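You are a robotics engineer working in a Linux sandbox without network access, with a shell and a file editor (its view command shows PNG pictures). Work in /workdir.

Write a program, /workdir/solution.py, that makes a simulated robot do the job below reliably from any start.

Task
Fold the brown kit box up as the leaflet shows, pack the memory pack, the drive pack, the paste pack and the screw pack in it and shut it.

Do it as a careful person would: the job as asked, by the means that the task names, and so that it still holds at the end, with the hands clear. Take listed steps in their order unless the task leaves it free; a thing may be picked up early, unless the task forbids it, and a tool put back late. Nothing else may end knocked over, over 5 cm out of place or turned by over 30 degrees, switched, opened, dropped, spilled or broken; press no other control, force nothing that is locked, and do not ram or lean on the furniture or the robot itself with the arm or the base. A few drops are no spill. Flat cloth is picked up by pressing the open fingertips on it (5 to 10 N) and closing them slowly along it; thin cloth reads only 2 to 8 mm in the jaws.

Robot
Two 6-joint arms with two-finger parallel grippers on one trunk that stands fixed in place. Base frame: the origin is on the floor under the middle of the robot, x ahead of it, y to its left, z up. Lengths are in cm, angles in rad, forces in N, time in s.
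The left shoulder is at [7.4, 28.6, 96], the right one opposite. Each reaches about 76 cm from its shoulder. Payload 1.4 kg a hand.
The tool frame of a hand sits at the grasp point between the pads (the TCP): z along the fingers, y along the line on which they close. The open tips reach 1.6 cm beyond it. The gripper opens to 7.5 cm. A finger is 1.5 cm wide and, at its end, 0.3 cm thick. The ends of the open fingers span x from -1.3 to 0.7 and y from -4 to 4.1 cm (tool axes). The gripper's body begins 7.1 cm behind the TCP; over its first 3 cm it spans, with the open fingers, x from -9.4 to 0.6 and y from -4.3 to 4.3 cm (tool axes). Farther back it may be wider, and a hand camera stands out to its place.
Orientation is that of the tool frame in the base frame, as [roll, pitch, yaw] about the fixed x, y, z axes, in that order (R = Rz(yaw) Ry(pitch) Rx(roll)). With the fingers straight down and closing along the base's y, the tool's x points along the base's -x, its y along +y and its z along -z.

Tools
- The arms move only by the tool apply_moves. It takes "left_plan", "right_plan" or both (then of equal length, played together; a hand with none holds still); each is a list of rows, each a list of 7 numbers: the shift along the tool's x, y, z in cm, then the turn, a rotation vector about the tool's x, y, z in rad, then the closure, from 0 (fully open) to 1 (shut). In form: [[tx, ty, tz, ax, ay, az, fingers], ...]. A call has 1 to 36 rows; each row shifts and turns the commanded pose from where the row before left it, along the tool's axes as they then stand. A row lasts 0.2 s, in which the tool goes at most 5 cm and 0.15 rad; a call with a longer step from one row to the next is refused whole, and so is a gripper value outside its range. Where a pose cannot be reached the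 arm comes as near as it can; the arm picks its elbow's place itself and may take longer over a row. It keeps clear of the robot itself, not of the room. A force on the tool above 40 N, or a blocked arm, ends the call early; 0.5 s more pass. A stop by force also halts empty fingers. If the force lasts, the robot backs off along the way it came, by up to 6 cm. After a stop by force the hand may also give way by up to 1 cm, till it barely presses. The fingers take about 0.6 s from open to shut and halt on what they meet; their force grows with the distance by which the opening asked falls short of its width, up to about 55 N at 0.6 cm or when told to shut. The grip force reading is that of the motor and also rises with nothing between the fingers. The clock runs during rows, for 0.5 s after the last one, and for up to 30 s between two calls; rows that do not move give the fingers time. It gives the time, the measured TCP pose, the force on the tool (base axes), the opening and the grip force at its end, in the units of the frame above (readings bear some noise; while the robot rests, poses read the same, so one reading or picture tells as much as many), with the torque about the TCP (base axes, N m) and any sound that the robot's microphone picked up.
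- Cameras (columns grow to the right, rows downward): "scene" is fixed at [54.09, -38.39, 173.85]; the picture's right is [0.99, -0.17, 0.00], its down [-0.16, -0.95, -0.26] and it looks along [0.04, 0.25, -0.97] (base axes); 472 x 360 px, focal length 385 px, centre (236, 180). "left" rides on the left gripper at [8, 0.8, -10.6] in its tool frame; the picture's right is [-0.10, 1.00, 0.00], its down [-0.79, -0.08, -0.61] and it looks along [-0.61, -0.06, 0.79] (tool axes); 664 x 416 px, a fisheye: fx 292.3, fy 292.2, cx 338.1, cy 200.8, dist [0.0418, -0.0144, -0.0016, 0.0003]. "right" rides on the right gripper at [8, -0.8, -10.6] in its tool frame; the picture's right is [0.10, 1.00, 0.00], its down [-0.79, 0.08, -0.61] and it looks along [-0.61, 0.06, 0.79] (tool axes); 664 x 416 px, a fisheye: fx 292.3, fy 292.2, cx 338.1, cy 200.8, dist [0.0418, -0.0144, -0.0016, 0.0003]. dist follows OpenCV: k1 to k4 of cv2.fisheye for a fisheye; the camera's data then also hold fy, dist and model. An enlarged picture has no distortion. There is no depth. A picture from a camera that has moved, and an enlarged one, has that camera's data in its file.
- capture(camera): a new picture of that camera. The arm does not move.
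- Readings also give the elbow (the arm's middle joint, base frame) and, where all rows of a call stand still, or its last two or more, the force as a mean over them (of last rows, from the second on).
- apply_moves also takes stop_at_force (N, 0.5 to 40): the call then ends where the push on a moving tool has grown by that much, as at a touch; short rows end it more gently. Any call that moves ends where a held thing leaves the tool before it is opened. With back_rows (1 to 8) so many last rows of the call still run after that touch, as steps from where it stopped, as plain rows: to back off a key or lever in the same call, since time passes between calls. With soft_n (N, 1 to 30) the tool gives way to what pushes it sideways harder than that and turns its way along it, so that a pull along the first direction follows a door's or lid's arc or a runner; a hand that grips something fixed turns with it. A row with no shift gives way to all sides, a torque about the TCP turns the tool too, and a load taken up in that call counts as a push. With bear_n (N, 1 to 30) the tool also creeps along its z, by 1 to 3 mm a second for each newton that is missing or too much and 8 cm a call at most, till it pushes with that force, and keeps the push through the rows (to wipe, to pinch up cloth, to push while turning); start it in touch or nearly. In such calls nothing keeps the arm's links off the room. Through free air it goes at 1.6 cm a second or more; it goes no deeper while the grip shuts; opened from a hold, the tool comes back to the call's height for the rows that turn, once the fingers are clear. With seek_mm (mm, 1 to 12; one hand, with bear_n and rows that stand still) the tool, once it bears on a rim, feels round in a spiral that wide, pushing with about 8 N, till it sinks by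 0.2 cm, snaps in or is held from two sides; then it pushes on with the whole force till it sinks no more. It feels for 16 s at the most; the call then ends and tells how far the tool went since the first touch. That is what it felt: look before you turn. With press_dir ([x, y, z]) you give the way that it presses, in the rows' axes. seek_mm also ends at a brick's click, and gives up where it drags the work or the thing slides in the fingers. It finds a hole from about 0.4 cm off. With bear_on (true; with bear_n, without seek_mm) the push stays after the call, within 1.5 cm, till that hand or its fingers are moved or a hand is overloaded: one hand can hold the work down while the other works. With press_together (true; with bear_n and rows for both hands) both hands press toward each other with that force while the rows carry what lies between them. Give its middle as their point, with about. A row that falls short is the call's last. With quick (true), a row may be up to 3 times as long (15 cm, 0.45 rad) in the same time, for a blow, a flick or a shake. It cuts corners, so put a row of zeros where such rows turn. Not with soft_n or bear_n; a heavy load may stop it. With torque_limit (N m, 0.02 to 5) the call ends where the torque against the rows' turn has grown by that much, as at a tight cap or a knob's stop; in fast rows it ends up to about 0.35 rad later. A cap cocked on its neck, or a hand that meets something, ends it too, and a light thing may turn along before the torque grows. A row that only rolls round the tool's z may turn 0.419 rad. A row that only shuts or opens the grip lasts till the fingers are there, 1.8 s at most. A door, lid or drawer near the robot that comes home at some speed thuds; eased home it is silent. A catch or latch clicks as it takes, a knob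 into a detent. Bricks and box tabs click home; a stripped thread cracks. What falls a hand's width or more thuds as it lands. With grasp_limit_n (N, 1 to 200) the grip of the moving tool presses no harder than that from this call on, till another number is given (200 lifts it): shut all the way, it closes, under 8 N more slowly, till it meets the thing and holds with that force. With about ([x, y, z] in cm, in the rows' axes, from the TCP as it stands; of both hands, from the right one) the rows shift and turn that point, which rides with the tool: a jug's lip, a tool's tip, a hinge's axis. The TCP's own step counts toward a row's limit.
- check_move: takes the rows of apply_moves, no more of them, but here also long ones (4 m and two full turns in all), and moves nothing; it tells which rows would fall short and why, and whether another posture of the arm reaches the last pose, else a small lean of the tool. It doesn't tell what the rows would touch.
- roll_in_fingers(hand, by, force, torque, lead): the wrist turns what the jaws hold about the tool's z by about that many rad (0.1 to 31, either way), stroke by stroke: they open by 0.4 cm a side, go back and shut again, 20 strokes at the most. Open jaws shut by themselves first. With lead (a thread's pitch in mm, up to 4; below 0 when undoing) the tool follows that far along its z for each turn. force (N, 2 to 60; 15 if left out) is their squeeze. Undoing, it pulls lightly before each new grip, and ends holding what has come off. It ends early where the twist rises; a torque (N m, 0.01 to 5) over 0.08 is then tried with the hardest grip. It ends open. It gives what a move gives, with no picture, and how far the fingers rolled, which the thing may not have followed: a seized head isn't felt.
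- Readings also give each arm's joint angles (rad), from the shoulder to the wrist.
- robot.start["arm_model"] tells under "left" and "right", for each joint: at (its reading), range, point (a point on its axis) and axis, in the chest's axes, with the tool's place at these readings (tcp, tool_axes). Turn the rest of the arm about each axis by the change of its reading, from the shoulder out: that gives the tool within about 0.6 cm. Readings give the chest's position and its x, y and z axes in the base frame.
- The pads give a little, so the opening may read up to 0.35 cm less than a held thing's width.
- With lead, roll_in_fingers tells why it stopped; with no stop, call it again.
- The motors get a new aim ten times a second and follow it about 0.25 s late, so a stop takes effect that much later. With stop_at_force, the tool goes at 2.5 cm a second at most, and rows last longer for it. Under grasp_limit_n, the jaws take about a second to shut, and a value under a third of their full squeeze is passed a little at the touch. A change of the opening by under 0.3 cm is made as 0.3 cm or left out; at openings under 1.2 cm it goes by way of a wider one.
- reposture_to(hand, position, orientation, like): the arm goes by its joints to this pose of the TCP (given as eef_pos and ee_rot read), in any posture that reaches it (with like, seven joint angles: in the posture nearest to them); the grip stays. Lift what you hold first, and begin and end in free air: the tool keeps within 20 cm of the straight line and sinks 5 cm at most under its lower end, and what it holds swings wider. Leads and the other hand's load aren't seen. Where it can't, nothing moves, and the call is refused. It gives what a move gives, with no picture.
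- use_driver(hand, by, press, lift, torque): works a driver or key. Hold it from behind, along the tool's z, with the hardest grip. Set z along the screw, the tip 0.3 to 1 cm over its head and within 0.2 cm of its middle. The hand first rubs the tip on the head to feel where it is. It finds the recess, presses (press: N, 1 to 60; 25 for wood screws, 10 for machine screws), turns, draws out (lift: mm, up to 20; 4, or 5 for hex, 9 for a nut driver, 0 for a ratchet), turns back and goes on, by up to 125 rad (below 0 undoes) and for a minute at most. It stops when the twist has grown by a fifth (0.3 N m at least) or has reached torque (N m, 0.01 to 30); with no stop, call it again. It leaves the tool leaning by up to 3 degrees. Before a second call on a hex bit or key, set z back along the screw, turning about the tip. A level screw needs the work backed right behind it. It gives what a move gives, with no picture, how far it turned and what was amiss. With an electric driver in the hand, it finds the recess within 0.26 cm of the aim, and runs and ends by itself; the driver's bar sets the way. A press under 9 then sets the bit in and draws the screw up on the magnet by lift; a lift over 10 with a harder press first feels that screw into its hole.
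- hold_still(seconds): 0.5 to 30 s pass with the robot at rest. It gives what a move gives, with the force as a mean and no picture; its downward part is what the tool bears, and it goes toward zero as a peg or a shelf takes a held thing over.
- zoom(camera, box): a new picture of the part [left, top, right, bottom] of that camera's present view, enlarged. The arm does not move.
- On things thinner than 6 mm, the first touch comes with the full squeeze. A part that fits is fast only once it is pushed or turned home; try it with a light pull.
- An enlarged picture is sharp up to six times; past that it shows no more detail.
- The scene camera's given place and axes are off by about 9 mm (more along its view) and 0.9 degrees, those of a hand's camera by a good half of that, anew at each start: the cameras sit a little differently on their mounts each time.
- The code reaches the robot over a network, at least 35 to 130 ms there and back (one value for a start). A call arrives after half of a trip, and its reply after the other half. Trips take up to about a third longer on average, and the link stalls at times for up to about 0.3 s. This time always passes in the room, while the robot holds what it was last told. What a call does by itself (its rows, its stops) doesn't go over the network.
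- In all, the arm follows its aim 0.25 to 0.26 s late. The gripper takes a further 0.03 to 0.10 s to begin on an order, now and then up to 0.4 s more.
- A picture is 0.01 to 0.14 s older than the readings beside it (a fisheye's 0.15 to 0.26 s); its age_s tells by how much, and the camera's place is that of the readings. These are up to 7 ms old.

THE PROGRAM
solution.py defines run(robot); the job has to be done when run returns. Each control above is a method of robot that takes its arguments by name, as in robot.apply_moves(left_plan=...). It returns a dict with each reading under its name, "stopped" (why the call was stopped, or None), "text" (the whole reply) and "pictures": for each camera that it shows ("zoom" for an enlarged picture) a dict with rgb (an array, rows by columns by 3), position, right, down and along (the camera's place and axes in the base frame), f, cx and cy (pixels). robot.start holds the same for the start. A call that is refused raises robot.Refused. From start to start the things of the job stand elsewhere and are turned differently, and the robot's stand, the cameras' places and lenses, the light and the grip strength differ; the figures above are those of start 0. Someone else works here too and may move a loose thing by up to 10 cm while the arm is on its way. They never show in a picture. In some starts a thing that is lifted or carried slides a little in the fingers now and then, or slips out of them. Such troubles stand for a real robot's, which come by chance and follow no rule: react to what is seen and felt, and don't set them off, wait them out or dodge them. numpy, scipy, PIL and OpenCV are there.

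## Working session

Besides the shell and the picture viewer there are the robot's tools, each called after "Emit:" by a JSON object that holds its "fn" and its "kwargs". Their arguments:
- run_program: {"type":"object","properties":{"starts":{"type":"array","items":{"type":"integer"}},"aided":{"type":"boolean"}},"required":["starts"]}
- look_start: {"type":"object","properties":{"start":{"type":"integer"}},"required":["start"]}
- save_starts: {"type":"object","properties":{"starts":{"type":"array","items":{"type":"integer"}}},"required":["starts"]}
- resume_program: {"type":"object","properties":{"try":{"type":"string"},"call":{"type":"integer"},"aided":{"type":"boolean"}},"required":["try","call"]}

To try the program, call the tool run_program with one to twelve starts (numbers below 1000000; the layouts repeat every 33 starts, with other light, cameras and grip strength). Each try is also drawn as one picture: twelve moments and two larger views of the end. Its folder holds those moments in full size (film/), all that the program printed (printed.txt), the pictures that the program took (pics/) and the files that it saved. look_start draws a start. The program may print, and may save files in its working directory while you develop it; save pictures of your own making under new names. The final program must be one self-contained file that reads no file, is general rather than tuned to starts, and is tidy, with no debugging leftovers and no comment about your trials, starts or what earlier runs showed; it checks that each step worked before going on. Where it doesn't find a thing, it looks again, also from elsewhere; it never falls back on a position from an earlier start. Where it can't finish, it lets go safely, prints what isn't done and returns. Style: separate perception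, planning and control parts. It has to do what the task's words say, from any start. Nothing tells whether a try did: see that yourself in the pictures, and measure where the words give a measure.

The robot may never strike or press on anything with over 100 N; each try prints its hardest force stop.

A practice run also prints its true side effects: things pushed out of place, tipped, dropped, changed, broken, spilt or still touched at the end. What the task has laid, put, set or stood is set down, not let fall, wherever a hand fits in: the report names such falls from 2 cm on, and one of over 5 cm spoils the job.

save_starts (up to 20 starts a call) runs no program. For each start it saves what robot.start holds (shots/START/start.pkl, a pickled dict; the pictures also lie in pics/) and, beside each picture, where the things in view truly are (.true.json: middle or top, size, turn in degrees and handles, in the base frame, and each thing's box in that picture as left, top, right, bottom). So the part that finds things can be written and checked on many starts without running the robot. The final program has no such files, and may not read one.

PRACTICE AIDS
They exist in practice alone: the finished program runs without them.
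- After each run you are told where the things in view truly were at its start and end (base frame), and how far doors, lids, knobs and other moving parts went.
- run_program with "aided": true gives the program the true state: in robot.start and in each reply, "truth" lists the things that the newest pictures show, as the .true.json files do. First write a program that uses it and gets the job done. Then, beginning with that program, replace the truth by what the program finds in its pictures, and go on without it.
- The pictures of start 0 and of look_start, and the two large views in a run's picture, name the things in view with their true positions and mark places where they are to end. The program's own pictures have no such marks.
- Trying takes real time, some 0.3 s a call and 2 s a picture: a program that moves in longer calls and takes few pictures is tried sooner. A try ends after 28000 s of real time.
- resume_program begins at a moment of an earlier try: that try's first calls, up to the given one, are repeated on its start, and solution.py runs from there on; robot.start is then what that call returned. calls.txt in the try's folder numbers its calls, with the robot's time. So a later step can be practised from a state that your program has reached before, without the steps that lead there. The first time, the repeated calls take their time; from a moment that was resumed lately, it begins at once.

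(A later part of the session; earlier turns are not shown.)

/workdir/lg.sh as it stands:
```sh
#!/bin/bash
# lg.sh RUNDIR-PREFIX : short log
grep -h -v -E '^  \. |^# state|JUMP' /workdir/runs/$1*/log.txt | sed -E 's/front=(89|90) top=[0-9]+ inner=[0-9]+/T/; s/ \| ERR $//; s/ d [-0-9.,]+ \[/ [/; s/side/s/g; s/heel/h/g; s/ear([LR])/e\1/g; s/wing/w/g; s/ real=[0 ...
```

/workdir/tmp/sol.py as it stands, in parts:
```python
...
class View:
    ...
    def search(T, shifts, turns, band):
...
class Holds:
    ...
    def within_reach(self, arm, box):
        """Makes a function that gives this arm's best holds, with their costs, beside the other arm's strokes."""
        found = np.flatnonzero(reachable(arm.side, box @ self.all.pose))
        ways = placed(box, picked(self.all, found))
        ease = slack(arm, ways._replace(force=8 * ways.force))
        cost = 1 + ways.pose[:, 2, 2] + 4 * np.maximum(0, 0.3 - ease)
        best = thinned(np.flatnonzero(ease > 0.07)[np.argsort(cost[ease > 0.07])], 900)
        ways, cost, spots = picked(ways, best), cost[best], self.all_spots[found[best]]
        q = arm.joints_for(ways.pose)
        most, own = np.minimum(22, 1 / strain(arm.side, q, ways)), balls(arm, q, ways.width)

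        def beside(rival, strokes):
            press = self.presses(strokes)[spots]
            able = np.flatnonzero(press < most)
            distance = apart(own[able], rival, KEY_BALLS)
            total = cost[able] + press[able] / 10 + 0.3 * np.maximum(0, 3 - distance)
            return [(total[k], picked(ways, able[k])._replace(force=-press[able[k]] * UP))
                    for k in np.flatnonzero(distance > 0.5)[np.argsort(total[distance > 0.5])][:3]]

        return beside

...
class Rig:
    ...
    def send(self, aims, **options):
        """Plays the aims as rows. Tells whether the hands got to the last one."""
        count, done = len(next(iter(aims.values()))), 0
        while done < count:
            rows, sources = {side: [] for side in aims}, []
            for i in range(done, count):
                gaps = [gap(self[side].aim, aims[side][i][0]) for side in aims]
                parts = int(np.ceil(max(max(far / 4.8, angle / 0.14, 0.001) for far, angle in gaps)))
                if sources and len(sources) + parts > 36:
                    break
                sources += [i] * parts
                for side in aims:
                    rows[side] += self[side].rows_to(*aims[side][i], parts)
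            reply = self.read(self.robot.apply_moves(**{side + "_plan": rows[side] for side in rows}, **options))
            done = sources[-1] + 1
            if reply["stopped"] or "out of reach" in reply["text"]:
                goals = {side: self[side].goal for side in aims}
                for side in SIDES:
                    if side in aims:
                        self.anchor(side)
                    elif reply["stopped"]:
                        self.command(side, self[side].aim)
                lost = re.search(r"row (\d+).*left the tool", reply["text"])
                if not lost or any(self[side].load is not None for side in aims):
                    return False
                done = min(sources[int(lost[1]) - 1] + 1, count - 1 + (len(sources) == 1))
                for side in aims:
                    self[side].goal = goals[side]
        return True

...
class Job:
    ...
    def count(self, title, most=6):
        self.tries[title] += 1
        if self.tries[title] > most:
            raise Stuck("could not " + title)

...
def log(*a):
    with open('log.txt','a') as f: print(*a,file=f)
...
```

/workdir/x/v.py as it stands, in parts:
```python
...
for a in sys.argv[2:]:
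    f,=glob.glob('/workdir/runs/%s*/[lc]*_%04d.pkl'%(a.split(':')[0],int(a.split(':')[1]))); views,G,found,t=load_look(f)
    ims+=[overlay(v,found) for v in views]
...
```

Emit:
{"fn": "run_program", "kwargs": {"starts": [0,1,6,7,13,20,25,30], "aided": true}}

```text
start 0: the program ran to its end; ended at 1532 s after 888 calls; force stops 1, the hardest at 40 N; side effects: none; picture: runs/067_start0/film.png
truly, at the start (base frame, cm): brown kit box middle [39.6, 8.0, 74.1], turned -42.0 degrees; memory pack middle [65.2, -14.8, 75.2], turned 29.0 degrees; brown kit box inside top [39.7, 8.1, 74.3], turned -42.0 degrees; drive pack middle [61.8, -8.6, 75.2], turned 29.0 degrees; paste pack middle [68.7, -20.9, 75.3], turned 29.0 degrees; screw pack middle [71.9, -26.7, 75.3], turned 29.0 degrees; brown kit box left front ear middle [25.2, 9.1, 74.1], turned to -0.0 degrees (shut 90.0, open 0.0); brown kit box front wall middle [33.9, 1.5, 74.1], turned to -0.0 degrees (shut 90.0, open 0.0); brown kit box wall top middle [32.1, -0.5, 74.1], turned to -0.0 degrees (shut 90.0, open 0.0); brown kit box inner wall middle [30.3, -2.5, 74.1], turned to -0.0 degrees (shut 90.0, open 0.0); brown kit box left side middle [30.9, 15.6, 74.1], turned to 0.0 degrees (shut 90.0, open 0.0); brown kit box left back ear middle [36.6, 22.0, 74.1], turned to 0.0 degrees (shut 90.0, open 0.0); brown kit box right front ear middle [42.5, -6.2, 74.1], turned to -0.0 degrees (shut 90.0, open 0.0); brown kit box back wall middle [45.3, 14.4, 74.1], turned to -0.0 degrees (shut 90.0, open 0.0); brown kit box right side middle [48.3, 0.3, 74.1], turned to 0.0 degrees (shut 90.0, open 0.0); brown kit box left lid wing middle [43.0, 27.6, 74.1], turned to 0.0 degrees (shut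 90.0, open 0.0)
truly, at the end (base frame, cm): brown kit box middle [28.9, 12.2, 74.2], turned -68.0 degrees; memory pack middle [65.2, -14.8, 75.2], turned 29.0 degrees; brown kit box inside top [29.0, 12.3, 74.3], turned -68.0 degrees; drive pack middle [61.8, -8.6, 75.2], turned 29.0 degrees; paste pack middle [68.7, -20.9, 75.3], turned 29.0 degrees; screw pack middle [71.9, -26.7, 75.3], turned 29.0 degrees; brown kit box left lid wing middle [40.7, 26.4, 77.3], turned to 90.2 degrees (shut 90.0, open 0.0); brown kit box left back ear middle [31.8, 20.4, 76.7], turned to 89.8 degrees (shut 90.0, open 0.0); brown kit box left side middle [25.4, 20.7, 76.6], turned to 88.8 degrees (shut 90.0, open 0.0); brown kit box left front ear middle [21.1, 15.8, 76.6], turned to 89.6 degrees (shut 90.0, open 0.0); brown kit box lid middle [44.1, 18.4, 75.5], turned to 15.1 degrees (shut 90.0, open 0.0); brown kit box back wall middle [36.8, 15.4, 74.2], turned to -1.5 degrees (shut 90.0, open 0.0); brown kit box lid flap middle [51.0, 21.2, 77.4], turned to 0.3 degrees (shut 90.0, open 0.0); brown kit box wall top middle [23.4, 10.0, 79.0], turned to 81.9 degrees (shut 90.0, open 0.0); brown kit box inner wall middle [23.8, 10.1, 76.7], turned to 97.1 degrees (shut 90.0, open 0.0); brown kit box front wall middle [23.1, 9.9, 76.6], turned to 89.5 degrees (shut 90.0, open 0.0)
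truly, parts that move: brown kit box left front ear turns from 90 (shut) to 0 (open) degrees: -0 at the start, -20.9 to 143.3 on the way, 89.6 at the end; brown kit box front wall turns from 90 (shut) to 0 (open) degrees: -0 at the start, -0 to 90.8 on the way, 89.5 at the end; brown kit box wall top turns from 90 (shut) to 0 (open) degrees: -0 at the start, -0.1 to 97.4 on the way, 81.9 at the end; brown kit box inner wall turns from 90 (shut) to 0 (open) degrees: -0 at the start, -0 to 101.5 on the way, 97.1 at the end; brown kit box left side turns from 90 (shut) to 0 (open) degrees: 0 at the start, -0.6 to 143.6 on the way, 88.8 at the end; brown kit box left back ear turns from 90 (shut) to 0 (open) degrees: 0 at the start, -20.8 to 153.6 on the way, 89.8 at the end; brown kit box right front ear turns from 90 (shut) to 0 (open) degrees: -0 at the start, -27.1 to 151.5 on the way, 89.6 at the end; brown kit box back wall turns from 90 (shut) to 0 (open) degrees: -0 at the start, -1.8 to 11.2 on the way, -1.5 at the end
Stopped: could not fold wingR to 166. Not done: fold the box, pack it, put the tray back, shut the box.

start 1: the program ran to its end; ended at 2235 s after 1195 calls; force stops 0; side effects: kit tray was pushed out of place; picture: runs/067_start1/film.png
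truly, at the start (base frame, cm): brown kit box middle [50.0, 22.2, 74.1], turned -107.0 degrees; memory pack middle [46.9, -16.6, 75.2], turned -155.0 degrees; brown kit box inside top [50.1, 22.2, 74.3], turned -107.0 degrees; drive pack middle [49.8, -22.9, 75.2], turned -155.0 degrees; paste pack middle [43.9, -10.2, 75.3], turned -155.0 degrees; screw pack middle [41.1, -4.1, 75.3], turned -155.0 degrees; goods tray middle [45.4, -13.4, 74.6], turned -155.0 degrees; brown kit box right front ear middle [38.3, 13.6, 74.1], turned to -0.0 degrees (shut 90.0, open 0.0); brown kit box right side middle [46.7, 11.1, 74.1], turned to 0.0 degrees (shut 90.0, open 0.0); brown kit box inner wall middle [36.5, 26.2, 74.1], turned to -0.0 degrees (shut 90.0, open 0.0); brown kit box wall top middle [39.1, 25.4, 74.1], turned to -0.0 degrees (shut 90.0, open 0.0); brown kit box front wall middle [41.7, 24.7, 74.1], turned to -0.0 degrees (shut 90.0, open 0.0); brown kit box right back ear middle [54.8, 8.7, 74.1], turned to 0.0 degrees (shut 90.0, open 0.0); brown kit box back wall middle [58.2, 19.8, 74.1], turned to -0.0 degrees (shut 90.0, open 0.0); brown kit box left front ear middle [44.9, 35.8, 74.1], turned to -0.0 degrees (shut 90.0, open 0.0); brown kit box left side middle [53.3, 33.3, 74.1], turned to 0.0 degrees (shut 90.0, open 0.0)
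truly, at the end (base frame, cm): brown kit box wall top middle [38.6, -0.7, 79.0], turned to 83.4 degrees (shut 90.0, open 0.0); brown kit box front wall middle [38.4, -1.0, 76.6], turned to 89.5 degrees (shut 90.0, open 0.0); brown kit box inner wall middle [38.9, -0.5, 76.7], turned to 96.0 degrees (shut 90.0, open 0.0); brown kit box lid flap middle [39.2, -0.2, 76.4], turned to 84.1 degrees (shut 90.0, open 0.0); brown kit box lid middle [43.4, 3.7, 78.7], turned to 95.2 degrees (shut 90.0, open 0.0); brown kit box back wall middle [47.5, 7.6, 76.6], turned to 87.6 degrees (shut 90.0, open 0.0); brown kit box left lid wing middle [37.3, 10.0, 76.9], turned to 88.1 degrees (shut 90.0, open 0.0); brown kit box left side middle [36.7, 9.9, 76.6], turned to 91.5 degrees (shut 90.0, open 0.0); brown kit box right side middle [49.2, -3.4, 76.6], turned to 90.0 degrees (shut 90.0, open 0.0); goods tray middle [48.1, -25.4, 74.6], turned -155.0 degrees
truly, parts that move: brown kit box right front ear turns from 90 (shut) to 0 (open) degrees: -0 at the start, -35.3 to 155.8 on the way, 89.6 at the end; brown kit box right side turns from 90 (shut) to 0 (open) degrees: 0 at the start, 0 to 148.5 on the way, 90 at the end; brown kit box inner wall turns from 90 (shut) to 0 (open) degrees: -0 at the start, -0 to 103.5 on the way, 96 at the end; brown kit box wall top turns from 90 (shut) to 0 (open) degrees: -0 at the start, -0.1 to 97.6 on the way, 83.4 at the end; brown kit box front wall turns from 90 (shut) to 0 (open) degrees: -0 at the start, -0.1 to 91 on the way, 89.5 at the end; brown kit box right back ear turns from 90 (shut) to 0 (open) degrees: 0 at the start, -35.2 to 154.4 on the way, 89.4 at the end; brown kit box back wall turns from 90 (shut) to 0 (open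) degrees: -0 at the start, -1.8 to 87.6 on the way, 87.6 at the end; brown kit box left front ear turns from 90 (shut) to 0 (open) degrees: -0 at the start, -23.3 to 139.1 on the way, 89.6 at the end
failed

start 6: the program ran to its end; ended at 2336 s after 1256 calls; force stops 0; side effects: none; picture: runs/067_start6/film.png
truly, at the start (base frame, cm): brown kit box middle [51.1, 23.6, 74.1], turned -104.0 degrees; memory pack middle [43.8, -7.6, 75.2], turned -19.0 degrees; brown kit box inside top [51.3, 23.5, 74.3], turned -104.0 degrees; drive pack middle [46.1, -1.0, 75.2], turned -19.0 degrees; paste pack middle [41.6, -14.2, 75.3], turned -19.0 degrees; screw pack middle [39.4, -20.6, 75.3], turned -19.0 degrees; goods tray middle [42.7, -10.9, 74.6], turned -19.0 degrees; brown kit box right front ear middle [39.8, 14.5, 74.1], turned to -0.0 degrees (shut 90.0, open 0.0); brown kit box inner wall middle [37.5, 27.0, 74.1], turned to -0.0 degrees (shut 90.0, open 0.0); brown kit box wall top middle [40.1, 26.3, 74.1], turned to -0.0 degrees (shut 90.0, open 0.0); brown kit box front wall middle [42.8, 25.6, 74.1], turned to -0.0 degrees (shut 90.0, open 0.0); brown kit box right side middle [48.3, 12.4, 74.1], turned to 0.0 degrees (shut 90.0, open 0.0); brown kit box right back ear middle [56.6, 10.3, 74.1], turned to 0.0 degrees (shut 90.0, open 0.0); brown kit box left front ear middle [45.4, 36.9, 74.1], turned to -0.0 degrees (shut 90.0, open 0.0); brown kit box back wall middle [59.4, 21.5, 74.1], turned to -0.0 degrees (shut 90.0, open 0.0); brown kit box left side middle [53.9, 34.8, 74.1], turned to 0.0 degrees (shut 90.0, open 0.0)
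truly, at the end (base frame, cm): brown kit box middle [37.6, 15.3, 74.1], turned -42.0 degrees; brown kit box inside top [37.7, 15.5, 74.3], turned -42.0 degrees; brown kit box left lid wing middle [31.6, 21.4, 76.9], turned to 97.2 degrees (shut 90.0, open 0.0); brown kit box left side middle [30.8, 21.5, 76.6], turned to 89.8 degrees (shut 90.0, open 0.0); brown kit box back wall middle [41.8, 20.0, 76.6], turned to 87.6 degrees (shut 90.0, open 0.0); brown kit box lid middle [38.1, 15.9, 78.6], turned to 95.7 degrees (shut 90.0, open 0.0); brown kit box wall top middle [33.7, 11.0, 79.0], turned to 81.9 degrees (shut 90.0, open 0.0); brown kit box lid flap middle [34.2, 11.6, 76.3], turned to 84.0 degrees (shut 90.0, open 0.0); brown kit box inner wall middle [33.9, 11.3, 76.7], turned to 97.1 degrees (shut 90.0, open 0.0); brown kit box front wall middle [33.5, 10.7, 76.6], turned to 89.5 degrees (shut 90.0, open 0.0); goods tray middle [42.6, -11.0, 74.6], turned -19.0 degrees; yellow cloth middle [59.3, -48.7, 75.8], its own corners [[47.8, -50.2, 74.2], [58.0, -48.2, 74.1], [64.5, -40.9, 74.6], [55.5, -53.9, 74.2]], 22% lying open; brown kit box right lid wing middle [44.4, 10.0, 76.9], turned to 92.7 degrees (shut 90.0, open 0.0); brown kit box right side middle [44.4, 9.2, 76.6], turned to 90.3 degrees (shut 90.0, open 0.0)
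truly, parts that move: brown kit box right front ear turns from 90 (shut) to 0 (open) degrees: -0 at the start, -31.9 to 146.7 on the way, 89.6 at the end; brown kit box inner wall turns from 90 (shut) to 0 (open) degrees: -0 at the start, -0 to 103.5 on the way, 97.1 at the end; brown kit box wall top turns from 90 (shut) to 0 (open) degrees: -0 at the start, -0 to 97.2 on the way, 81.9 at the end; brown kit box front wall turns from 90 (shut) to 0 (open) degrees: -0 at the start, -0 to 90.6 on the way, 89.5 at the end; brown kit box right side turns from 90 (shut) to 0 (open) degrees: 0 at the start, 0 to 147.6 on the way, 90.3 at the end; brown kit box right back ear turns from 90 (shut) to 0 (open) degrees: 0 at the start, -31.9 to 149.4 on the way, 89.4 at the end; brown kit box left front ear turns from 90 (shut) to 0 (open) degrees: -0 at the start, -19 to 151.4 on the way, 89.6 at the end; brown kit box back wall turns from 90 (shut) to 0 (open) degrees: -0 at the start, -1.8 to 87.6 on the way, 87.6 at the end
Stopped: could not shut the lid. Not done: shut the box.

start 7: the program ran to its end; ended at 1655 s after 822 calls; force stops 1, the hardest at 40 N; side effects: none; picture: runs/067_start7/film.png
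truly, at the start (base frame, cm): brown kit box middle [44.6, 12.0, 74.1], turned -50.0 degrees; memory pack middle [72.1, -12.0, 75.2], turned -132.0 degrees; brown kit box inside top [44.8, 12.1, 74.3], turned -50.0 degrees; drive pack middle [77.3, -16.7, 75.2], turned -132.0 degrees; paste pack middle [66.9, -7.3, 75.3], turned -132.0 degrees; screw pack middle [61.9, -2.8, 75.3], turned -132.0 degrees; brown kit box left front ear middle [30.5, 15.3, 74.1], turned to -0.0 degrees (shut 90.0, open 0.0); brown kit box front wall middle [38.0, 6.5, 74.1], turned to -0.0 degrees (shut 90.0, open 0.0); brown kit box wall top middle [35.9, 4.8, 74.1], turned to -0.0 degrees (shut 90.0, open 0.0); brown kit box inner wall middle [33.9, 3.0, 74.1], turned to -0.0 degrees (shut 90.0, open 0.0); brown kit box left side middle [37.2, 20.9, 74.1], turned to 0.0 degrees (shut 90.0, open 0.0); brown kit box left back ear middle [43.8, 26.3, 74.1], turned to 0.0 degrees (shut 90.0, open 0.0); brown kit box back wall middle [51.2, 17.5, 74.1], turned to -0.0 degrees (shut 90.0, open 0.0); brown kit box right front ear middle [45.3, -2.5, 74.1], turned to -0.0 degrees (shut 90.0, open 0.0); brown kit box right side middle [52.0, 3.1, 74.1], turned to 0.0 degrees (shut 90.0, open 0.0); brown kit box left lid wing middle [51.0, 30.8, 74.1], turned to 0.0 degrees (shut 90.0, open 0.0)
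truly, at the end (base frame, cm): brown kit box middle [40.6, 3.1, 74.1], turned -44.0 degrees; memory pack middle [71.5, -12.0, 75.2], turned -134.0 degrees; brown kit box inside top [40.7, 3.2, 74.3], turned -44.0 degrees; drive pack middle [41.3, 6.7, 75.1], turned -44.0 degrees; paste pack middle [45.8, -0.7, 75.2], turned -133.0 degrees; screw pack middle [41.7, 0.1, 75.2], turned -134.0 degrees; brown kit box left lid wing middle [43.3, 18.7, 82.1], turned to 84.2 degrees (shut 90.0, open 0.0); brown kit box lid flap middle [52.5, 15.5, 86.6], turned to 67.5 degrees (shut 90.0, open 0.0); brown kit box left back ear middle [40.0, 11.8, 76.5], turned to 88.1 degrees (shut 90.0, open 0.0); brown kit box left side middle [34.0, 9.4, 76.6], turned to 90.2 degrees (shut 90.0, open 0.0); brown kit box lid middle [50.4, 13.3, 80.7], turned to 16.6 degrees (shut 90.0, open 0.0); brown kit box back wall middle [46.3, 9.0, 75.4], turned to 30.3 degrees (shut 90.0, open 0.0); brown kit box left front ear middle [32.0, 3.2, 76.5], turned to 89.6 degrees (shut 90.0, open 0.0); brown kit box wall top middle [36.5, -1.1, 79.0], turned to 80.6 degrees (shut 90.0, open 0.0); brown kit box right lid wing middle [55.9, 6.5, 82.1], turned to 91.6 degrees (shut 90.0, open 0.0); brown kit box front wall middle [36.3, -1.4, 76.6], turned to 89.5 degrees (shut 90.0, open 0.0)
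truly, parts that move: brown kit box left front ear turns from 90 (shut) to 0 (open) degrees: -0 at the start, -19.5 to 154.3 on the way, 89.6 at the end; brown kit box front wall turns from 90 (shut) to 0 (open) degrees: -0 at the start, -0 to 91.4 on the way, 89.5 at the end; brown kit box wall top turns from 90 (shut) to 0 (open) degrees: -0 at the start, -0.1 to 97.1 on the way, 80.6 at the end; brown kit box inner wall turns from 90 (shut) to 0 (open) degrees: -0 at the start, -0 to 100 on the way, 98.5 at the end; brown kit box left side turns from 90 (shut) to 0 (open) degrees: 0 at the start, 0 to 143.1 on the way, 90.2 at the end; brown kit box left back ear turns from 90 (shut) to 0 (open) degrees: 0 at the start, -19.5 to 151.7 on the way, 88.1 at the end; brown kit box back wall turns from 90 (shut) to 0 (open) degrees: -0 at the start, -1.8 to 64.4 on the way, 30.3 at the end; brown kit box right front ear turns from 90 (shut) to 0 (open) degrees: -0 at the start, -25.9 to 153.9 on the way, 89.6 at the end
Stopped: could not pack the memory. Not done: pack it, put the tray back, shut the box.

start 13: the program ran to its end; ended at 2028 s after 1108 calls; force stops 0; side effects: none; picture: runs/067_start13/film.png
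truly, at the start (base frame, cm): brown kit box middle [33.3, 13.7, 74.1], turned -19.0 degrees; memory pack middle [58.7, 3.7, 75.2], turned -29.0 degrees; brown kit box inside top [33.4, 13.9, 74.3], turned -19.0 degrees; drive pack middle [62.1, 9.9, 75.2], turned -29.0 degrees; paste pack middle [55.4, -2.4, 75.3], turned -29.0 degrees; screw pack middle [52.1, -8.3, 75.3], turned -29.0 degrees; brown kit box left side middle [22.4, 17.5, 74.1], turned to 0.0 degrees (shut 90.0, open 0.0); brown kit box back wall middle [36.2, 21.8, 74.1], turned to -0.0 degrees (shut 90.0, open 0.0); brown kit box left back ear middle [25.3, 25.6, 74.1], turned to 0.0 degrees (shut 90.0, open 0.0); brown kit box front wall middle [30.5, 5.6, 74.1], turned to -0.0 degrees (shut 90.0, open 0.0); brown kit box left front ear middle [19.5, 9.3, 74.1], turned to -0.0 degrees (shut 90.0, open 0.0); brown kit box wall top middle [29.6, 3.0, 74.1], turned to -0.0 degrees (shut 90.0, open 0.0); brown kit box lid middle [38.8, 29.4, 74.1], turned to -0.0 degrees (shut 90.0, open 0.0); brown kit box left lid wing middle [29.1, 33.1, 74.1], turned to 0.0 degrees (shut 90.0, open 0.0); brown kit box right side middle [44.2, 9.9, 74.1], turned to 0.0 degrees (shut 90.0, open 0.0); brown kit box inner wall middle [28.7, 0.5, 74.1], turned to -0.0 degrees (shut 90.0, open 0.0)
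truly, at the end (base frame, cm): brown kit box middle [37.0, 7.3, 74.1], turned -34.0 degrees; brown kit box inside top [37.1, 7.5, 74.3], turned -34.0 degrees; brown kit box left lid wing middle [29.9, 12.6, 77.2], turned to 87.9 degrees (shut 90.0, open 0.0); brown kit box left side middle [29.4, 12.4, 76.6], turned to 90.4 degrees (shut 90.0, open 0.0); brown kit box back wall middle [40.5, 12.5, 76.6], turned to 87.3 degrees (shut 90.0, open 0.0); brown kit box lid middle [37.4, 7.9, 79.0], turned to 92.4 degrees (shut 90.0, open 0.0); brown kit box wall top middle [33.7, 2.5, 79.0], turned to 81.2 degrees (shut 90.0, open 0.0); brown kit box lid flap middle [34.2, 3.1, 77.0], turned to 87.2 degrees (shut 90.0, open 0.0); brown kit box inner wall middle [33.9, 2.8, 76.7], turned to 97.9 degrees (shut 90.0, open 0.0); brown kit box front wall middle [33.5, 2.2, 76.6], turned to 89.5 degrees (shut 90.0, open 0.0); brown kit box right lid wing middle [44.4, 2.8, 77.2], turned to 90.5 degrees (shut 90.0, open 0.0); brown kit box right side middle [44.5, 2.2, 76.6], turned to 90.8 degrees (shut 90.0, open 0.0)
truly, parts that move: brown kit box left side turns from 90 (shut) to 0 (open) degrees: 0 at the start, -0.8 to 144.7 on the way, 90.4 at the end; brown kit box back wall turns from 90 (shut) to 0 (open) degrees: -0 at the start, -2.1 to 87.3 on the way, 87.3 at the end; brown kit box left back ear turns from 90 (shut) to 0 (open) degrees: 0 at the start, -24 to 155.8 on the way, 89.4 at the end; brown kit box front wall turns from 90 (shut) to 0 (open) degrees: -0 at the start, -0.1 to 90.7 on the way, 89.5 at the end; brown kit box left front ear turns from 90 (shut) to 0 (open) degrees: -0 at the start, -24 to 153.3 on the way, 89.6 at the end; brown kit box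 wall top turns from 90 (shut) to 0 (open) degrees: -0 at the start, -0 to 91.9 on the way, 81.2 at the end; brown kit box lid turns from 90 (shut) to 0 (open) degrees: -0 at the start, -0 to 92.6 on the way, 92.4 at the end; brown kit box left lid wing turns from 90 (shut) to 0 (open) degrees: 0 at the start, 0 to 147.8 on the way, 87.9 at the end
Stopped: could not shut the lid. Not done: shut the box.

start 20: the program ran to its end; ended at 1853 s after 965 calls; force stops 0; side effects: none; picture: runs/067_start20/film.png
truly, at the start (base frame, cm): brown kit box middle [39.0, 14.3, 74.1], turned -50.0 degrees; memory pack middle [58.3, -4.3, 75.2], turned -43.0 degrees; brown kit box inside top [39.2, 14.4, 74.3], turned -50.0 degrees; drive pack middle [63.1, 0.8, 75.2], turned -43.0 degrees; paste pack middle [53.5, -9.4, 75.3], turned -43.0 degrees; screw pack middle [48.9, -14.3, 75.3], turned -43.0 degrees; brown kit box left side middle [31.5, 23.1, 74.1], turned to 0.0 degrees (shut 90.0, open 0.0); brown kit box front wall middle [32.5, 8.8, 74.1], turned to -0.0 degrees (shut 90.0, open 0.0); brown kit box back wall middle [45.6, 19.9, 74.1], turned to -0.0 degrees (shut 90.0, open 0.0); brown kit box left front ear middle [24.9, 17.5, 74.1], turned to -0.0 degrees (shut 90.0, open 0.0); brown kit box left back ear middle [38.0, 28.6, 74.1], turned to 0.0 degrees (shut 90.0, open 0.0); brown kit box wall top middle [30.4, 7.0, 74.1], turned to -0.0 degrees (shut 90.0, open 0.0); brown kit box inner wall middle [28.4, 5.2, 74.1], turned to -0.0 degrees (shut 90.0, open 0.0); brown kit box right side middle [46.5, 5.5, 74.1], turned to 0.0 degrees (shut 90.0, open 0.0); brown kit box lid middle [51.7, 25.1, 74.1], turned to -0.0 degrees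 (shut 90.0, open 0.0); brown kit box right front ear middle [39.9, -0.1, 74.1], turned to -0.0 degrees (shut 90.0, open 0.0)
truly, at the end (base frame, cm): brown kit box middle [38.3, 3.4, 74.1], turned -36.0 degrees; brown kit box inside top [38.4, 3.5, 74.3], turned -36.0 degrees; paste pack middle [43.7, 0.0, 75.2], turned -125.0 degrees; brown kit box left side middle [30.8, 8.8, 76.6], turned to 88.8 degrees (shut 90.0, open 0.0); brown kit box back wall middle [42.0, 8.5, 76.6], turned to 86.9 degrees (shut 90.0, open 0.0); brown kit box lid middle [38.7, 4.0, 79.5], turned to 87.7 degrees (shut 90.0, open 0.0); brown kit box wall top middle [34.9, -1.4, 79.0], turned to 82.0 degrees (shut 90.0, open 0.0); brown kit box front wall middle [34.7, -1.6, 76.6], turned to 89.4 degrees (shut 90.0, open 0.0); brown kit box lid flap middle [35.4, -0.7, 78.0], turned to 90.7 degrees (shut 90.0, open 0.0); brown kit box inner wall middle [35.1, -1.1, 76.7], turned to 97.0 degrees (shut 90.0, open 0.0); brown kit box right lid wing middle [45.6, -1.5, 77.8], turned to 88.1 degrees (shut 90.0, open 0.0); brown kit box right side middle [45.7, -2.0, 76.6], turned to 90.2 degrees (shut 90.0, open 0.0); goods tray middle [56.2, -7.2, 74.6], turned -44.0 degrees
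truly, parts that move: brown kit box left side turns from 90 (shut) to 0 (open) degrees: 0 at the start, 0 to 141.3 on the way, 88.8 at the end; brown kit box front wall turns from 90 (shut) to 0 (open) degrees: -0 at the start, -0 to 90.8 on the way, 89.4 at the end; brown kit box back wall turns from 90 (shut) to 0 (open) degrees: -0 at the start, -1.8 to 86.9 on the way, 86.9 at the end; brown kit box left front ear turns from 90 (shut) to 0 (open) degrees: -0 at the start, -14.1 to 154.7 on the way, 89.6 at the end; brown kit box left back ear turns from 90 (shut) to 0 (open) degrees: 0 at the start, -14.1 to 152 on the way, 89.3 at the end; brown kit box wall top turns from 90 (shut) to 0 (open) degrees: -0 at the start, -0 to 97.5 on the way, 82 at the end; brown kit box inner wall turns from 90 (shut) to 0 (open) degrees: -0 at the start, -0 to 101.9 on the way, 97 at the end; brown kit box right side turns from 90 (shut) to 0 (open) degrees: 0 at the start, 0 to 148 on the way, 90.2 at the end
Stopped: could not shut the lid. Not done: shut the box.

start 25: the program ran to its end; ended at 2009 s after 1160 calls; force stops 0; side effects: none; picture: runs/067_start25/film.png
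truly, at the start (base frame, cm): brown kit box middle [44.1, 6.3, 74.1], turned -32.0 degrees; memory pack middle [69.1, -14.9, 75.2], turned -120.0 degrees; brown kit box inside top [44.2, 6.4, 74.3], turned -32.0 degrees; drive pack middle [75.2, -18.4, 75.2], turned -120.0 degrees; paste pack middle [63.0, -11.4, 75.3], turned -120.0 degrees; screw pack middle [57.2, -8.1, 75.3], turned -120.0 degrees; brown kit box left side middle [34.2, 12.3, 74.1], turned to 0.0 degrees (shut 90.0, open 0.0); brown kit box left front ear middle [29.6, 4.9, 74.1], turned to -0.0 degrees (shut 90.0, open 0.0); brown kit box front wall middle [39.6, -1.0, 74.1], turned to -0.0 degrees (shut 90.0, open 0.0); brown kit box left back ear middle [38.7, 19.6, 74.1], turned to 0.0 degrees (shut 90.0, open 0.0); brown kit box wall top middle [38.1, -3.4, 74.1], turned to -0.0 degrees (shut 90.0, open 0.0); brown kit box inner wall middle [36.7, -5.7, 74.1], turned to -0.0 degrees (shut 90.0, open 0.0); brown kit box back wall middle [48.6, 13.6, 74.1], turned to -0.0 degrees (shut 90.0, open 0.0); brown kit box left lid wing middle [44.0, 26.2, 74.1], turned to 0.0 degrees (shut 90.0, open 0.0); brown kit box right side middle [53.9, 0.2, 74.1], turned to 0.0 degrees (shut 90.0, open 0.0); brown kit box right front ear middle [49.3, -7.2, 74.1], turned to -0.0 degrees (shut 90.0, open 0.0)
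truly, at the end (base frame, cm): brown kit box middle [36.6, 3.2, 74.1], turned -35.0 degrees; memory pack middle [32.8, 4.7, 75.1], turned -33.0 degrees; brown kit box inside top [36.7, 3.3, 74.3], turned -35.0 degrees; drive pack middle [37.5, 6.8, 75.1], turned 148.0 degrees; paste pack middle [42.2, 0.4, 75.2], turned -125.0 degrees; screw pack middle [37.7, 1.1, 75.2], turned -125.0 degrees; brown kit box left lid wing middle [33.0, 13.2, 83.3], turned to 89.6 degrees (shut 90.0, open 0.0); brown kit box lid flap middle [40.3, 8.5, 90.9], turned to -6.4 degrees (shut 90.0, open 0.0); brown kit box left back ear middle [34.7, 11.6, 76.5], turned to 89.2 degrees (shut 90.0, open 0.0); brown kit box lid middle [41.2, 9.7, 83.4], turned to 51.4 degrees (shut 90.0, open 0.0); brown kit box left side middle [29.2, 8.3, 76.6], turned to 91.5 degrees (shut 90.0, open 0.0); brown kit box back wall middle [41.0, 9.5, 76.0], turned to 51.1 degrees (shut 90.0, open 0.0); brown kit box wall top middle [33.3, -1.6, 79.0], turned to 86.2 degrees (shut 90.0, open 0.0); brown kit box right lid wing middle [47.3, 3.3, 83.3], turned to 89.7 degrees (shut 90.0, open 0.0); brown kit box front wall middle [33.1, -1.9, 76.6], turned to 89.4 degrees (shut 90.0, open 0.0); brown kit box inner wall middle [33.5, -1.3, 76.6], turned to 93.0 degrees (shut 90.0, open 0.0)
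truly, parts that move: brown kit box left side turns from 90 (shut) to 0 (open) degrees: 0 at the start, 0 to 143.9 on the way, 91.5 at the end; brown kit box left front ear turns from 90 (shut) to 0 (open) degrees: -0 at the start, -21.7 to 152 on the way, 89.6 at the end; brown kit box front wall turns from 90 (shut) to 0 (open) degrees: -0 at the start, -0.1 to 90.7 on the way, 89.4 at the end; brown kit box left back ear turns from 90 (shut) to 0 (open) degrees: 0 at the start, -21.7 to 154.8 on the way, 89.2 at the end; brown kit box wall top turns from 90 (shut) to 0 (open) degrees: -0 at the start, -0 to 89.8 on the way, 86.2 at the end; brown kit box inner wall turns from 90 (shut) to 0 (open) degrees: -0 at the start, -0 to 105.5 on the way, 93 at the end; brown kit box back wall turns from 90 (shut) to 0 (open) degrees: -0 at the start, -1.7 to 73.9 on the way, 51.1 at the end; brown kit box left lid wing turns from 90 (shut) to 0 (open) degrees: 0 at the start, 0 to 153.5 on the way, 89.6 at the end
Stopped: could not shut the lid. Not done: shut the box.

start 30: the program ran to its end; ended at 1543 s after 844 calls; force stops 0; side effects: none; picture: runs/067_start30/film.png
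truly, at the start (base frame, cm): brown kit box middle [43.7, 19.0, 74.1], turned -105.0 degrees; memory pack middle [40.8, -13.2, 75.2], turned 44.0 degrees; brown kit box inside top [43.8, 18.9, 74.3], turned -105.0 degrees; drive pack middle [36.0, -8.1, 75.2], turned 43.0 degrees; paste pack middle [45.6, -18.2, 75.3], turned 43.0 degrees; screw pack middle [50.2, -23.1, 75.3], turned 43.0 degrees; brown kit box right front ear middle [32.3, 10.0, 74.1], turned to -0.0 degrees (shut 90.0, open 0.0); brown kit box right side middle [40.7, 7.8, 74.1], turned to 0.0 degrees (shut 90.0, open 0.0); brown kit box front wall middle [35.3, 21.1, 74.1], turned to -0.0 degrees (shut 90.0, open 0.0); brown kit box wall top middle [32.7, 21.8, 74.1], turned to -0.0 degrees (shut 90.0, open 0.0); brown kit box inner wall middle [30.1, 22.5, 74.1], turned to -0.0 degrees (shut 90.0, open 0.0); brown kit box right back ear middle [49.0, 5.7, 74.1], turned to 0.0 degrees (shut 90.0, open 0.0); yellow cloth middle [54.3, -53.7, 75.8], its own corners [[42.8, -55.2, 74.2], [53.0, -53.2, 74.1], [59.5, -45.9, 74.6], [50.5, -58.9, 74.2]], 22% lying open; brown kit box back wall middle [52.0, 16.8, 74.1], turned to -0.0 degrees (shut 90.0, open 0.0); brown kit box left front ear middle [38.1, 32.4, 74.1], turned to -0.0 degrees (shut 90.0, open 0.0); brown kit box left side middle [46.6, 30.2, 74.1], turned to 0.0 degrees (shut 90.0, open 0.0)
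truly, at the end (base frame, cm): brown kit box middle [41.2, 7.6, 74.1], turned -39.0 degrees; drive pack middle [42.1, 11.8, 75.1], turned -36.0 degrees; paste pack middle [46.7, 4.4, 75.2], turned 52.0 degrees; brown kit box left lid wing middle [34.6, 13.3, 78.3], turned to 88.2 degrees (shut 90.0, open 0.0); brown kit box lid middle [41.7, 8.3, 80.0], turned to 83.1 degrees (shut 90.0, open 0.0); brown kit box left side middle [34.1, 13.3, 76.6], turned to 90.6 degrees (shut 90.0, open 0.0); brown kit box lid flap middle [38.1, 3.8, 79.0], turned to 92.8 degrees (shut 90.0, open 0.0); brown kit box wall top middle [37.5, 3.0, 79.0], turned to 82.9 degrees (shut 90.0, open 0.0); brown kit box back wall middle [45.2, 12.5, 76.6], turned to 86.4 degrees (shut 90.0, open 0.0); brown kit box inner wall middle [37.8, 3.3, 76.7], turned to 96.2 degrees (shut 90.0, open 0.0); brown kit box right lid wing middle [48.1, 2.4, 78.3], turned to 92.4 degrees (shut 90.0, open 0.0); brown kit box front wall middle [37.3, 2.8, 76.6], turned to 89.4 degrees (shut 90.0, open 0.0); brown kit box right side middle [48.3, 1.9, 76.6], turned to 90.1 degrees (shut 90.0, open 0.0); brown kit box right back ear middle [49.9, 8.1, 76.5], turned to 89.4 degrees (shut 90.0, open 0.0); goods tray middle [43.1, -15.9, 74.6], turned 44.0 degrees; box leaflet middle [71.5, -18.6, 87.3], turned -93.0 degrees
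truly, parts that move: brown kit box right front ear turns from 90 (shut) to 0 (open) degrees: -0 at the start, -36 to 146 on the way, 89.6 at the end; brown kit box right side turns from 90 (shut) to 0 (open) degrees: 0 at the start, 0 to 148.7 on the way, 90.1 at the end; brown kit box front wall turns from 90 (shut) to 0 (open) degrees: -0 at the start, -0 to 90.6 on the way, 89.4 at the end; brown kit box wall top turns from 90 (shut) to 0 (open) degrees: -0 at the start, -0.1 to 97 on the way, 82.9 at the end; brown kit box inner wall turns from 90 (shut) to 0 (open) degrees: -0 at the start, -0 to 98.7 on the way, 96.2 at the end; brown kit box right back ear turns from 90 (shut) to 0 (open) degrees: 0 at the start, -36 to 150.4 on the way, 89.4 at the end; brown kit box back wall turns from 90 (shut) to 0 (open) degrees: -0 at the start, -2 to 86.6 on the way, 86.4 at the end; brown kit box left front ear turns from 90 (shut) to 0 (open) degrees: -0 at the start, -27.9 to 154 on the way, 89.6 at the end
failed
```

```bash
cd /workdir; for s in 1 30; do echo "== $s"; tail -7 runs/067_start$s/log.txt | cut -c1-150 | tail -5; done; for s in 13 20; do echo "== $s"; W=150 ./lg.sh 067_start$s | sed -n '/TASK shut/,$p' | cut -c1-140 | head -7; done
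```

```text
== 1
  File "solution.py", line 2030, in shut_tasks
    return [task] * (tries[task.title] < 1 or angles["back"] + angles["lid"] < 178 - tries[task.title])
           ~~~~~~~^~~~~~~~~~~~~~~~~~~~~~~~~~~~~~~~~~~~~~~~~~~~~~~~~~~~~~~~~~~~~~~~~~~~~~~~~~~~~~~~~~~~~
TypeError: can't multiply sequence by non-int of type 'numpy.bool'

== 30
  File "solution.py", line 2030, in shut_tasks
    return [task] * (tries[task.title] < 1 or angles["back"] + angles["lid"] < 178 - tries[task.title])
           ~~~~~~~^~~~~~~~~~~~~~~~~~~~~~~~~~~~~~~~~~~~~~~~~~~~~~~~~~~~~~~~~~~~~~~~~~~~~~~~~~~~~~~~~~~~~
TypeError: can't multiply sequence by non-int of type 'numpy.bool'

== 13
TASK shut the lid left c2.4 z 0.2,0.0,-1.0 hold 8.4,-5.8,-10.0 t=1713
 946 0.45 [36.8,7.5,-35] T back=87 lid=88 flap=91 wL=88 wR=90 | ERR lid-5 hR-16
TASK press the lid level left c0.0 z 0.0,-0.0,-1.0 None t=1769
 967 0.47 [37.0,7.3,-34] T back=87 lid=93 flap=87 wL=88 wR=90 | ERR lid-6 flap-26 hR-15
TASK shut the lid NO PLAN
TRAY 55.4,1.1,-29.0 -> 61.4,-4.9,-29.0 {'r': ([-5.0, -14.0], '0.1,-0.1,-1.0')}
 tray983 60.7,-5.1,-29.0 ([62.3, -5.5, 74.6], -29.0) 
== 20
TASK shut the lid left c1.8 z 0.2,0.0,-1.0 hold 8.4,-5.8,-10.0 t=1470
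 841 0.46 [38.3,3.4,-36] T back=87 lid=88 flap=91 wL=93 wR=88 | ERR flap-37 hL-19 hR-13 wR+8
TASK shut the lid NO PLAN
TRAY 53.9,-6.7,-44.2 -> 56.9,-9.7,-44.2 {'r': ([0.0, -14.0], '0.0,0.0,-1.0')}
 tray857 56.8,-9.9,-44.2 ([58.3, -10.0, 74.6], -43.0) 
 862 0.44 [38.3,3.4,-36] T back=87 lid=88 flap=91 wL=93 wR=88 | ERR flap-25 hL-13 wL+15 hR-10 wR+8
TASK shut the lid NO PLAN
```

```bash
cd /workdir; cat > x/sum.py <<'EOF'
import sys,re,glob
# sum.py RUN : one compact line per start: task->true result
for d in sorted(glob.glob('/workdir/runs/%s*'%sys.argv[1])):
    L=[l for l in open(d+'/log.txt') if not l.startswith(('  . ','# '))]; out=[]; cur=None
    for l in L:
        w=l.split()
        if not w: continue
        if w[0]=='TASK':
            n=w[2] if w[1]=='fold' else {'lift':'lid','tuck':'tuck','crease':'back','shut':'SHUT','press':'lvl' if 'lid' in l[:22] else 'seat'}[w[1]]
            cur=n; out.append(n.replace('side','s').replace('heel','h').replace('ear','e').replace('wing','w')+('-NP' if 'NO PLAN' in l else ''))
        elif w[0].startswith('look') and cur:
            g=lambda k:(re.search(' '+k+r'=(-?\d+)',l) or [0,'0'])[1]
            out[-1]+='='+('/'.join(g(k) for k in('back','lid','flap')) if cur in('SHUT','lvl') else g('top')+'/'+g('inner') if cur in('tuck','seat') else g(cur)); cur=None
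        elif w[0]=='move': out.append('m')
        elif w[0]=='TRAY': out.append('TRAY')
        elif w[0]=='CARRY': out.append(w[1][:2].upper()+('-NP' if w[2]=='None' else ''))
        elif w[0]=='JUMP': out.append('J')
        elif w[0]=='NO' : out.append('NOWAY')
        elif w[0]=='NOT': out.append('NT')
        elif w[0]=='!!' and 'heard' not in l: out.append('!'+('F' if 'force' in l else 'A' if 'other arm' in l else 'O' if 'OOR' in l else 'B' if 'block' in l else 'L' if 'left the tool' in l else '?')+w[2])
        elif w[0] in('TROUBLE','END'): out.append(l.strip()[:7 if w[0][0]=='T' else 24])
    s=' '.join(out); s=re.sub(r'(J )+','J ',s); s=re.sub(r'(m J |m )+',lambda m:'m%d '%m[0].count('m'),s); s=re.sub(r'( J)','',s)
    print(d.split('start')[1]+':',s)
EOF
python3 x/sum.py 067
```

```text
0: lid=11 lid=53 sR=30 sL=0 sL=28 sR=86 sL=85 hL=90 eR=89 m1 hR=87 eL=-8 m1 eL=83 sR=87 sL=85 front=43 tuck=78/101 seat=82/97 m1 wL=0 wL=72 wL=90 wR=0 m1 wR !F695=0 wR=0 wR=0 wR=0 wR=0 TROUBLE END t=1532 real=1973
1: m2 lid=10 lid=24 sR=41 m2 sL=35 sR=87 sL=85 hL=89 eR=92 m1 hR=87 m1 eL=81 sR=88 front=46 sL=86 m1 tuck=77/102 seat=81/98 m1 wL=87 wR=39 m2 flap=68 wR=98 m3 hR=92 back=31 SC PA TRAY DR ME ME TRAY TRAY SHUT=86/84/92 lvl=88/95/85 SHUT-NP TRAY=88/95/85 m2 SHUT=88/96/84 SHUT=88/96/84 SHUT=88/95/84
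13: lid=11 lid=22 sR=43 m1 sL=28 sR=87 sL=86 hL=92 m1 hR=87 m1 eR=92 m1 eL=90 sR=88 sL=86 front=47 m1 tuck !L471 !L474=77/102 seat=80/98 m1 wL=86 m1 wR=0 wR=39 wR=91 m1 flap=68 m1 back=30 SC PA m1 DR DR TRAY ME TRAY m1 SHUT=87/88/91 lvl=87/93/87 SHUT-NP TRAY=87/93/87 SHUT=87/92/87 SHUT-NP TRAY=87/92/87 SHUT-NP TRAY=87/92/87 SHUT-NP TRAY=87/92/87 TROUBLE TRAY END t=2028 real=2636
20: lid=10 lid=21 sL=34 sR=32 sL=84 sR=88 hL=89 eR=91 m1 hR=88 m1 eL=91 sR=88 sL=84 front=46 tuck=78/101 seat=81/98 m1 wL=83 wL=93 m1 wR=85 m1 flap=63 back=30 SC PA TRAY DR ME TRAY m1 SHUT=87/88/91 SHUT-NP TRAY=87/88/91 SHUT-NP TRAY=87/88/91 SHUT-NP TRAY=87/88/91 SHUT-NP TRAY=87/88/91 SHUT-NP TRAY=87/88/91 TROUBLE TRAY END t=1853 real=2479
25: m1 lid=12 lid=20 m1 sL=32 sR=32 sL=85 sR=94 hL=91 eR=92 m1 eL=89 m1 hR=86 sR=92 sL=86 front=46 tuck !L508=75/104 seat=75/104 seat=81/98 m1 wL=90 wR=90 m1 flap !B663=59 back=30 SC SC PA TRAY DR ME TRAY m1 SHUT=46/48/62 hR-NP TRAY=86 SHUT=51/50/48 SHUT !L1002 !L1009=50/50/47 m1 SHUT=51/50/59 m1 SHUT=51/51/0 SHUT=51/51/-6 TROUBLE END t=2008 real=2853
30: m2 lid=9 lid=24 sR=38 m1 sL=34 sR=87 sL=86 hL=88 eR=86 m2 hR=88 eL=91 sR=88 eL=91 sL=87 front=47 tuck !L494=80/98 m1 wL=88 wR=93 m2 flap=69 m1 back=30 SC PA DR TRAY ME TRAY SHUT !A780 !A782 !A784=86/83/93 lvl=86/83/93
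6: m1 lid=10 lid=54 sL=0 sR=33 sL=29 sR=88 sL=83 sL=85 hL=91 eR=86 m1 hR=88 m1 eL=89 sL=86 sR=88 front=45 m1 tuck !L533=77/102 seat=81/98 m1 wL=82 wL=99 wR=75 flap-NP TRAY=0 wR=93 wR=93 m1 flap=67 back=30 SC PA DR ME !L903 ME m1 TRAY SHUT=87/88/91 lvl=87/93/86 SHUT-NP TRAY=87/93/86 SHUT-NP TRAY=87/93/86 SHUT=87/93/87 SHUT=87/93/86 m1 SHUT=88/96/84 TROUBLE m2 TRAY END t=2336 real=3089
7: m1 lid=12 lid=19 sL=36 sR=29 sL=84 sR=86 hL=89 eR=91 m1 hR=87 eL=91 sR !A351 !A353 !A355 !A375 !A378 !A380=87 sL=85 front=47 tuck !F456 NT=54/30 tuck !L481 !L484=79/100 seat=80/98 m1 wL=84 wR=92 m1 flap=68 hR=90 m1 back=30 SC TRAY PA DR ME-NP ME-NP ME-NP ME-NP ME-NP ME-NP TROUBLE TRAY END t=1655 real=3623
```

```bash
cd /workdir; show(){ grep -v -E '^# |check' runs/067_start$1/log.txt | grep -A$3 -m1 "$2" | sed -E 's/front=(89|90) top=[0-9]+ inner=[0-9]+//; s/(side|ear|heel)[LR]=[0-9]+ ?//g; s/wing/w/g; s/^  \. //; s/([ ,-])0\./\1./g' | cut -c1-112; }; show 25 'TASK shut' 22; show 20 'TASK shut' 21 | tail -13
```

```text
TASK shut the lid left cost 1.9 z .2,.0,-1.0 hold 8.4,-5.9,-10.0 t=1498 real=2006
hold m .1,-.1,-.4 f -.2,.0,-9.4 [38.3,3.4,-42] back=29 lid=18 flap=59 wL=90 wR=86
near m -.0,-.0,.1 f -.1,-.1,-.2 [38.3,3.4,-42] back=29 lid=18 flap=59 wL=90 wR=86
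~ m .0,-.1,-.1 f .1,-.4,.6 [38.3,3.4,-42] back=29 lid=18 flap=59 wL=90 wR=86
~ m -.1,.0,-.2 f -.2,-.8,1.3 [38.3,3.4,-42] back=43 lid=29 flap=59 wL=90 wR=86
~ m -.1,-.1,-.1 f -.4,-.8,1.0 [38.2,3.4,-41] back=61 lid=38 flap=59 wL=90 wR=86
~ m .0,.1,.2 f -.0,-.8,-.7 [38.2,3.4,-41] back=73 lid=51 flap=59 wL=90 wR=86
~ m .2,.0,.1 f -.1,-.6,-.7 [38.2,3.4,-41] back=85 lid=54 flap=59 wL=90 wR=87
~ m .1,-.2,.1 f -.1,-.4,-1.7 [38.2,3.4,-41] back=91 lid=57 flap=59 wL=90 wR=88
~ m .0,.2,-.1 f -.1,.5,-.7 [38.2,3.4,-41] back=85 lid=63 flap=70 wL=90 wR=88
~ m .2,.3,-.2 f -.5,1.2,-.5 [38.2,3.4,-41] back=83 lid=67 flap=80 wL=90 wR=88
~ m .0,.4,.0 f -.6,1.6,-.7 [38.2,3.4,-41] back=83 lid=68 flap=92 wL=90 wR=88
~ m -.1,.6,.1 f -.5,.1,-.5 [38.8,3.6,-45] back=83 lid=68 flap=99 wL=90 wR=88
~ m -.1,-.0,-.1 f -.5,.2,-1.4 [38.8,3.6,-45] back=84 lid=74 flap=90 wL=90 wR=88
~ m -.1,-.0,.5 f -.2,1.6,-4.4 [38.8,3.6,-45] back=84 lid=74 flap=88 wL=90 wR=88
~ m .0,.4,.9 f .3,2.5,-8.8 [38.9,3.6,-45] back=84 lid=75 flap=90 wL=90 wR=88
~ m -.1,.8,.9 f .6,-5.0,-8.8 [38.8,3.6,-44] back=87 lid=74 flap=92 wL=90 wR=88
over m -.1,.8,.9 f .6,-5.0,-8.8 [38.8,3.6,-44] back=87 lid=74 flap=92 wL=90 wR=88
~ m -.2,.8,1.1 f 1.1,-2.6,-13.3 [38.7,3.6,-44] back=86 lid=75 flap=90 wL=90 wR=88
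~ m -.2,1.1,1.9 f 1.7,-2.1,-17.0 [38.7,3.6,-44] back=86 lid=75 flap=90 wL=90 wR=88
in m -.2,1.1,1.9 f 1.7,-2.1,-17.0 [38.7,3.6,-44] back=86 lid=75 flap=90 wL=90 wR=88
away m -.2,.6,.2 f -.3,-1.0,-.1 [38.3,3.4,-42] back=83 lid=65 flap=59 wL=90 wR=88
through m -.2,.6,.2 f -.3,-1.0,-.1 [38.3,3.4,-42] back=83 lid=65 flap=59 wL=90 wR=88
~ m -.0,.1,-.1 f -.1,.6,-.6 [39.1,3.6,-40] back=89 lid=58 flap=79 wL=93 wR=88
~ m -.0,.3,-.0 f -.0,.8,-1.4 [39.1,3.6,-40] back=85 lid=64 flap=86 wL=93 wR=88
~ m -.0,.4,.2 f .1,1.4,-2.3 [39.1,3.6,-40] back=83 lid=66 flap=94 wL=93 wR=88
~ m .0,.4,.1 f .1,.8,-2.9 [39.2,3.6,-41] back=83 lid=66 flap=104 wL=93 wR=88
~ m -.0,-.2,-.3 f -.2,1.4,-1.7 [39.2,3.6,-41] back=85 lid=74 flap=97 wL=93 wR=88
~ m -.1,.3,.1 f -.2,1.8,-2.2 [39.5,3.7,-43] back=86 lid=74 flap=97 wL=93 wR=88
~ m .0,.5,.1 f -.5,.4,-2.6 [39.8,3.8,-44] back=85 lid=78 flap=96 wL=93 wR=88
  JUMP 829 apply_moves ['left_plan'] [39.8, 3.8, 74.1] -44.0 -> [38.3, 3.3, 74.2] -36.0
~ m .0,-.6,-.3 f .8,1.0,-.2 [38.3,3.3,-36] back=86 lid=88 flap=91 wL=93 wR=88
over m .0,-.6,-.3 f .8,1.0,-.2 [38.3,3.3,-36] back=86 lid=88 flap=91 wL=93 wR=88
~ m -.2,-.2,-.3 f .0,.3,.3 [38.3,3.3,-36] back=86 lid=88 flap=91 wL=93 wR=88
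~ m -.1,.1,-.1 f -.0,.0,-.5 [38.3,3.3,-36] back=86 lid=88 flap=91 wL=93 wR=88
in m -.1,.1,-.1 f -.0,.0,-.5 [38.3,3.3,-36] back=86 lid=88 flap=91 wL=93 wR=88
```

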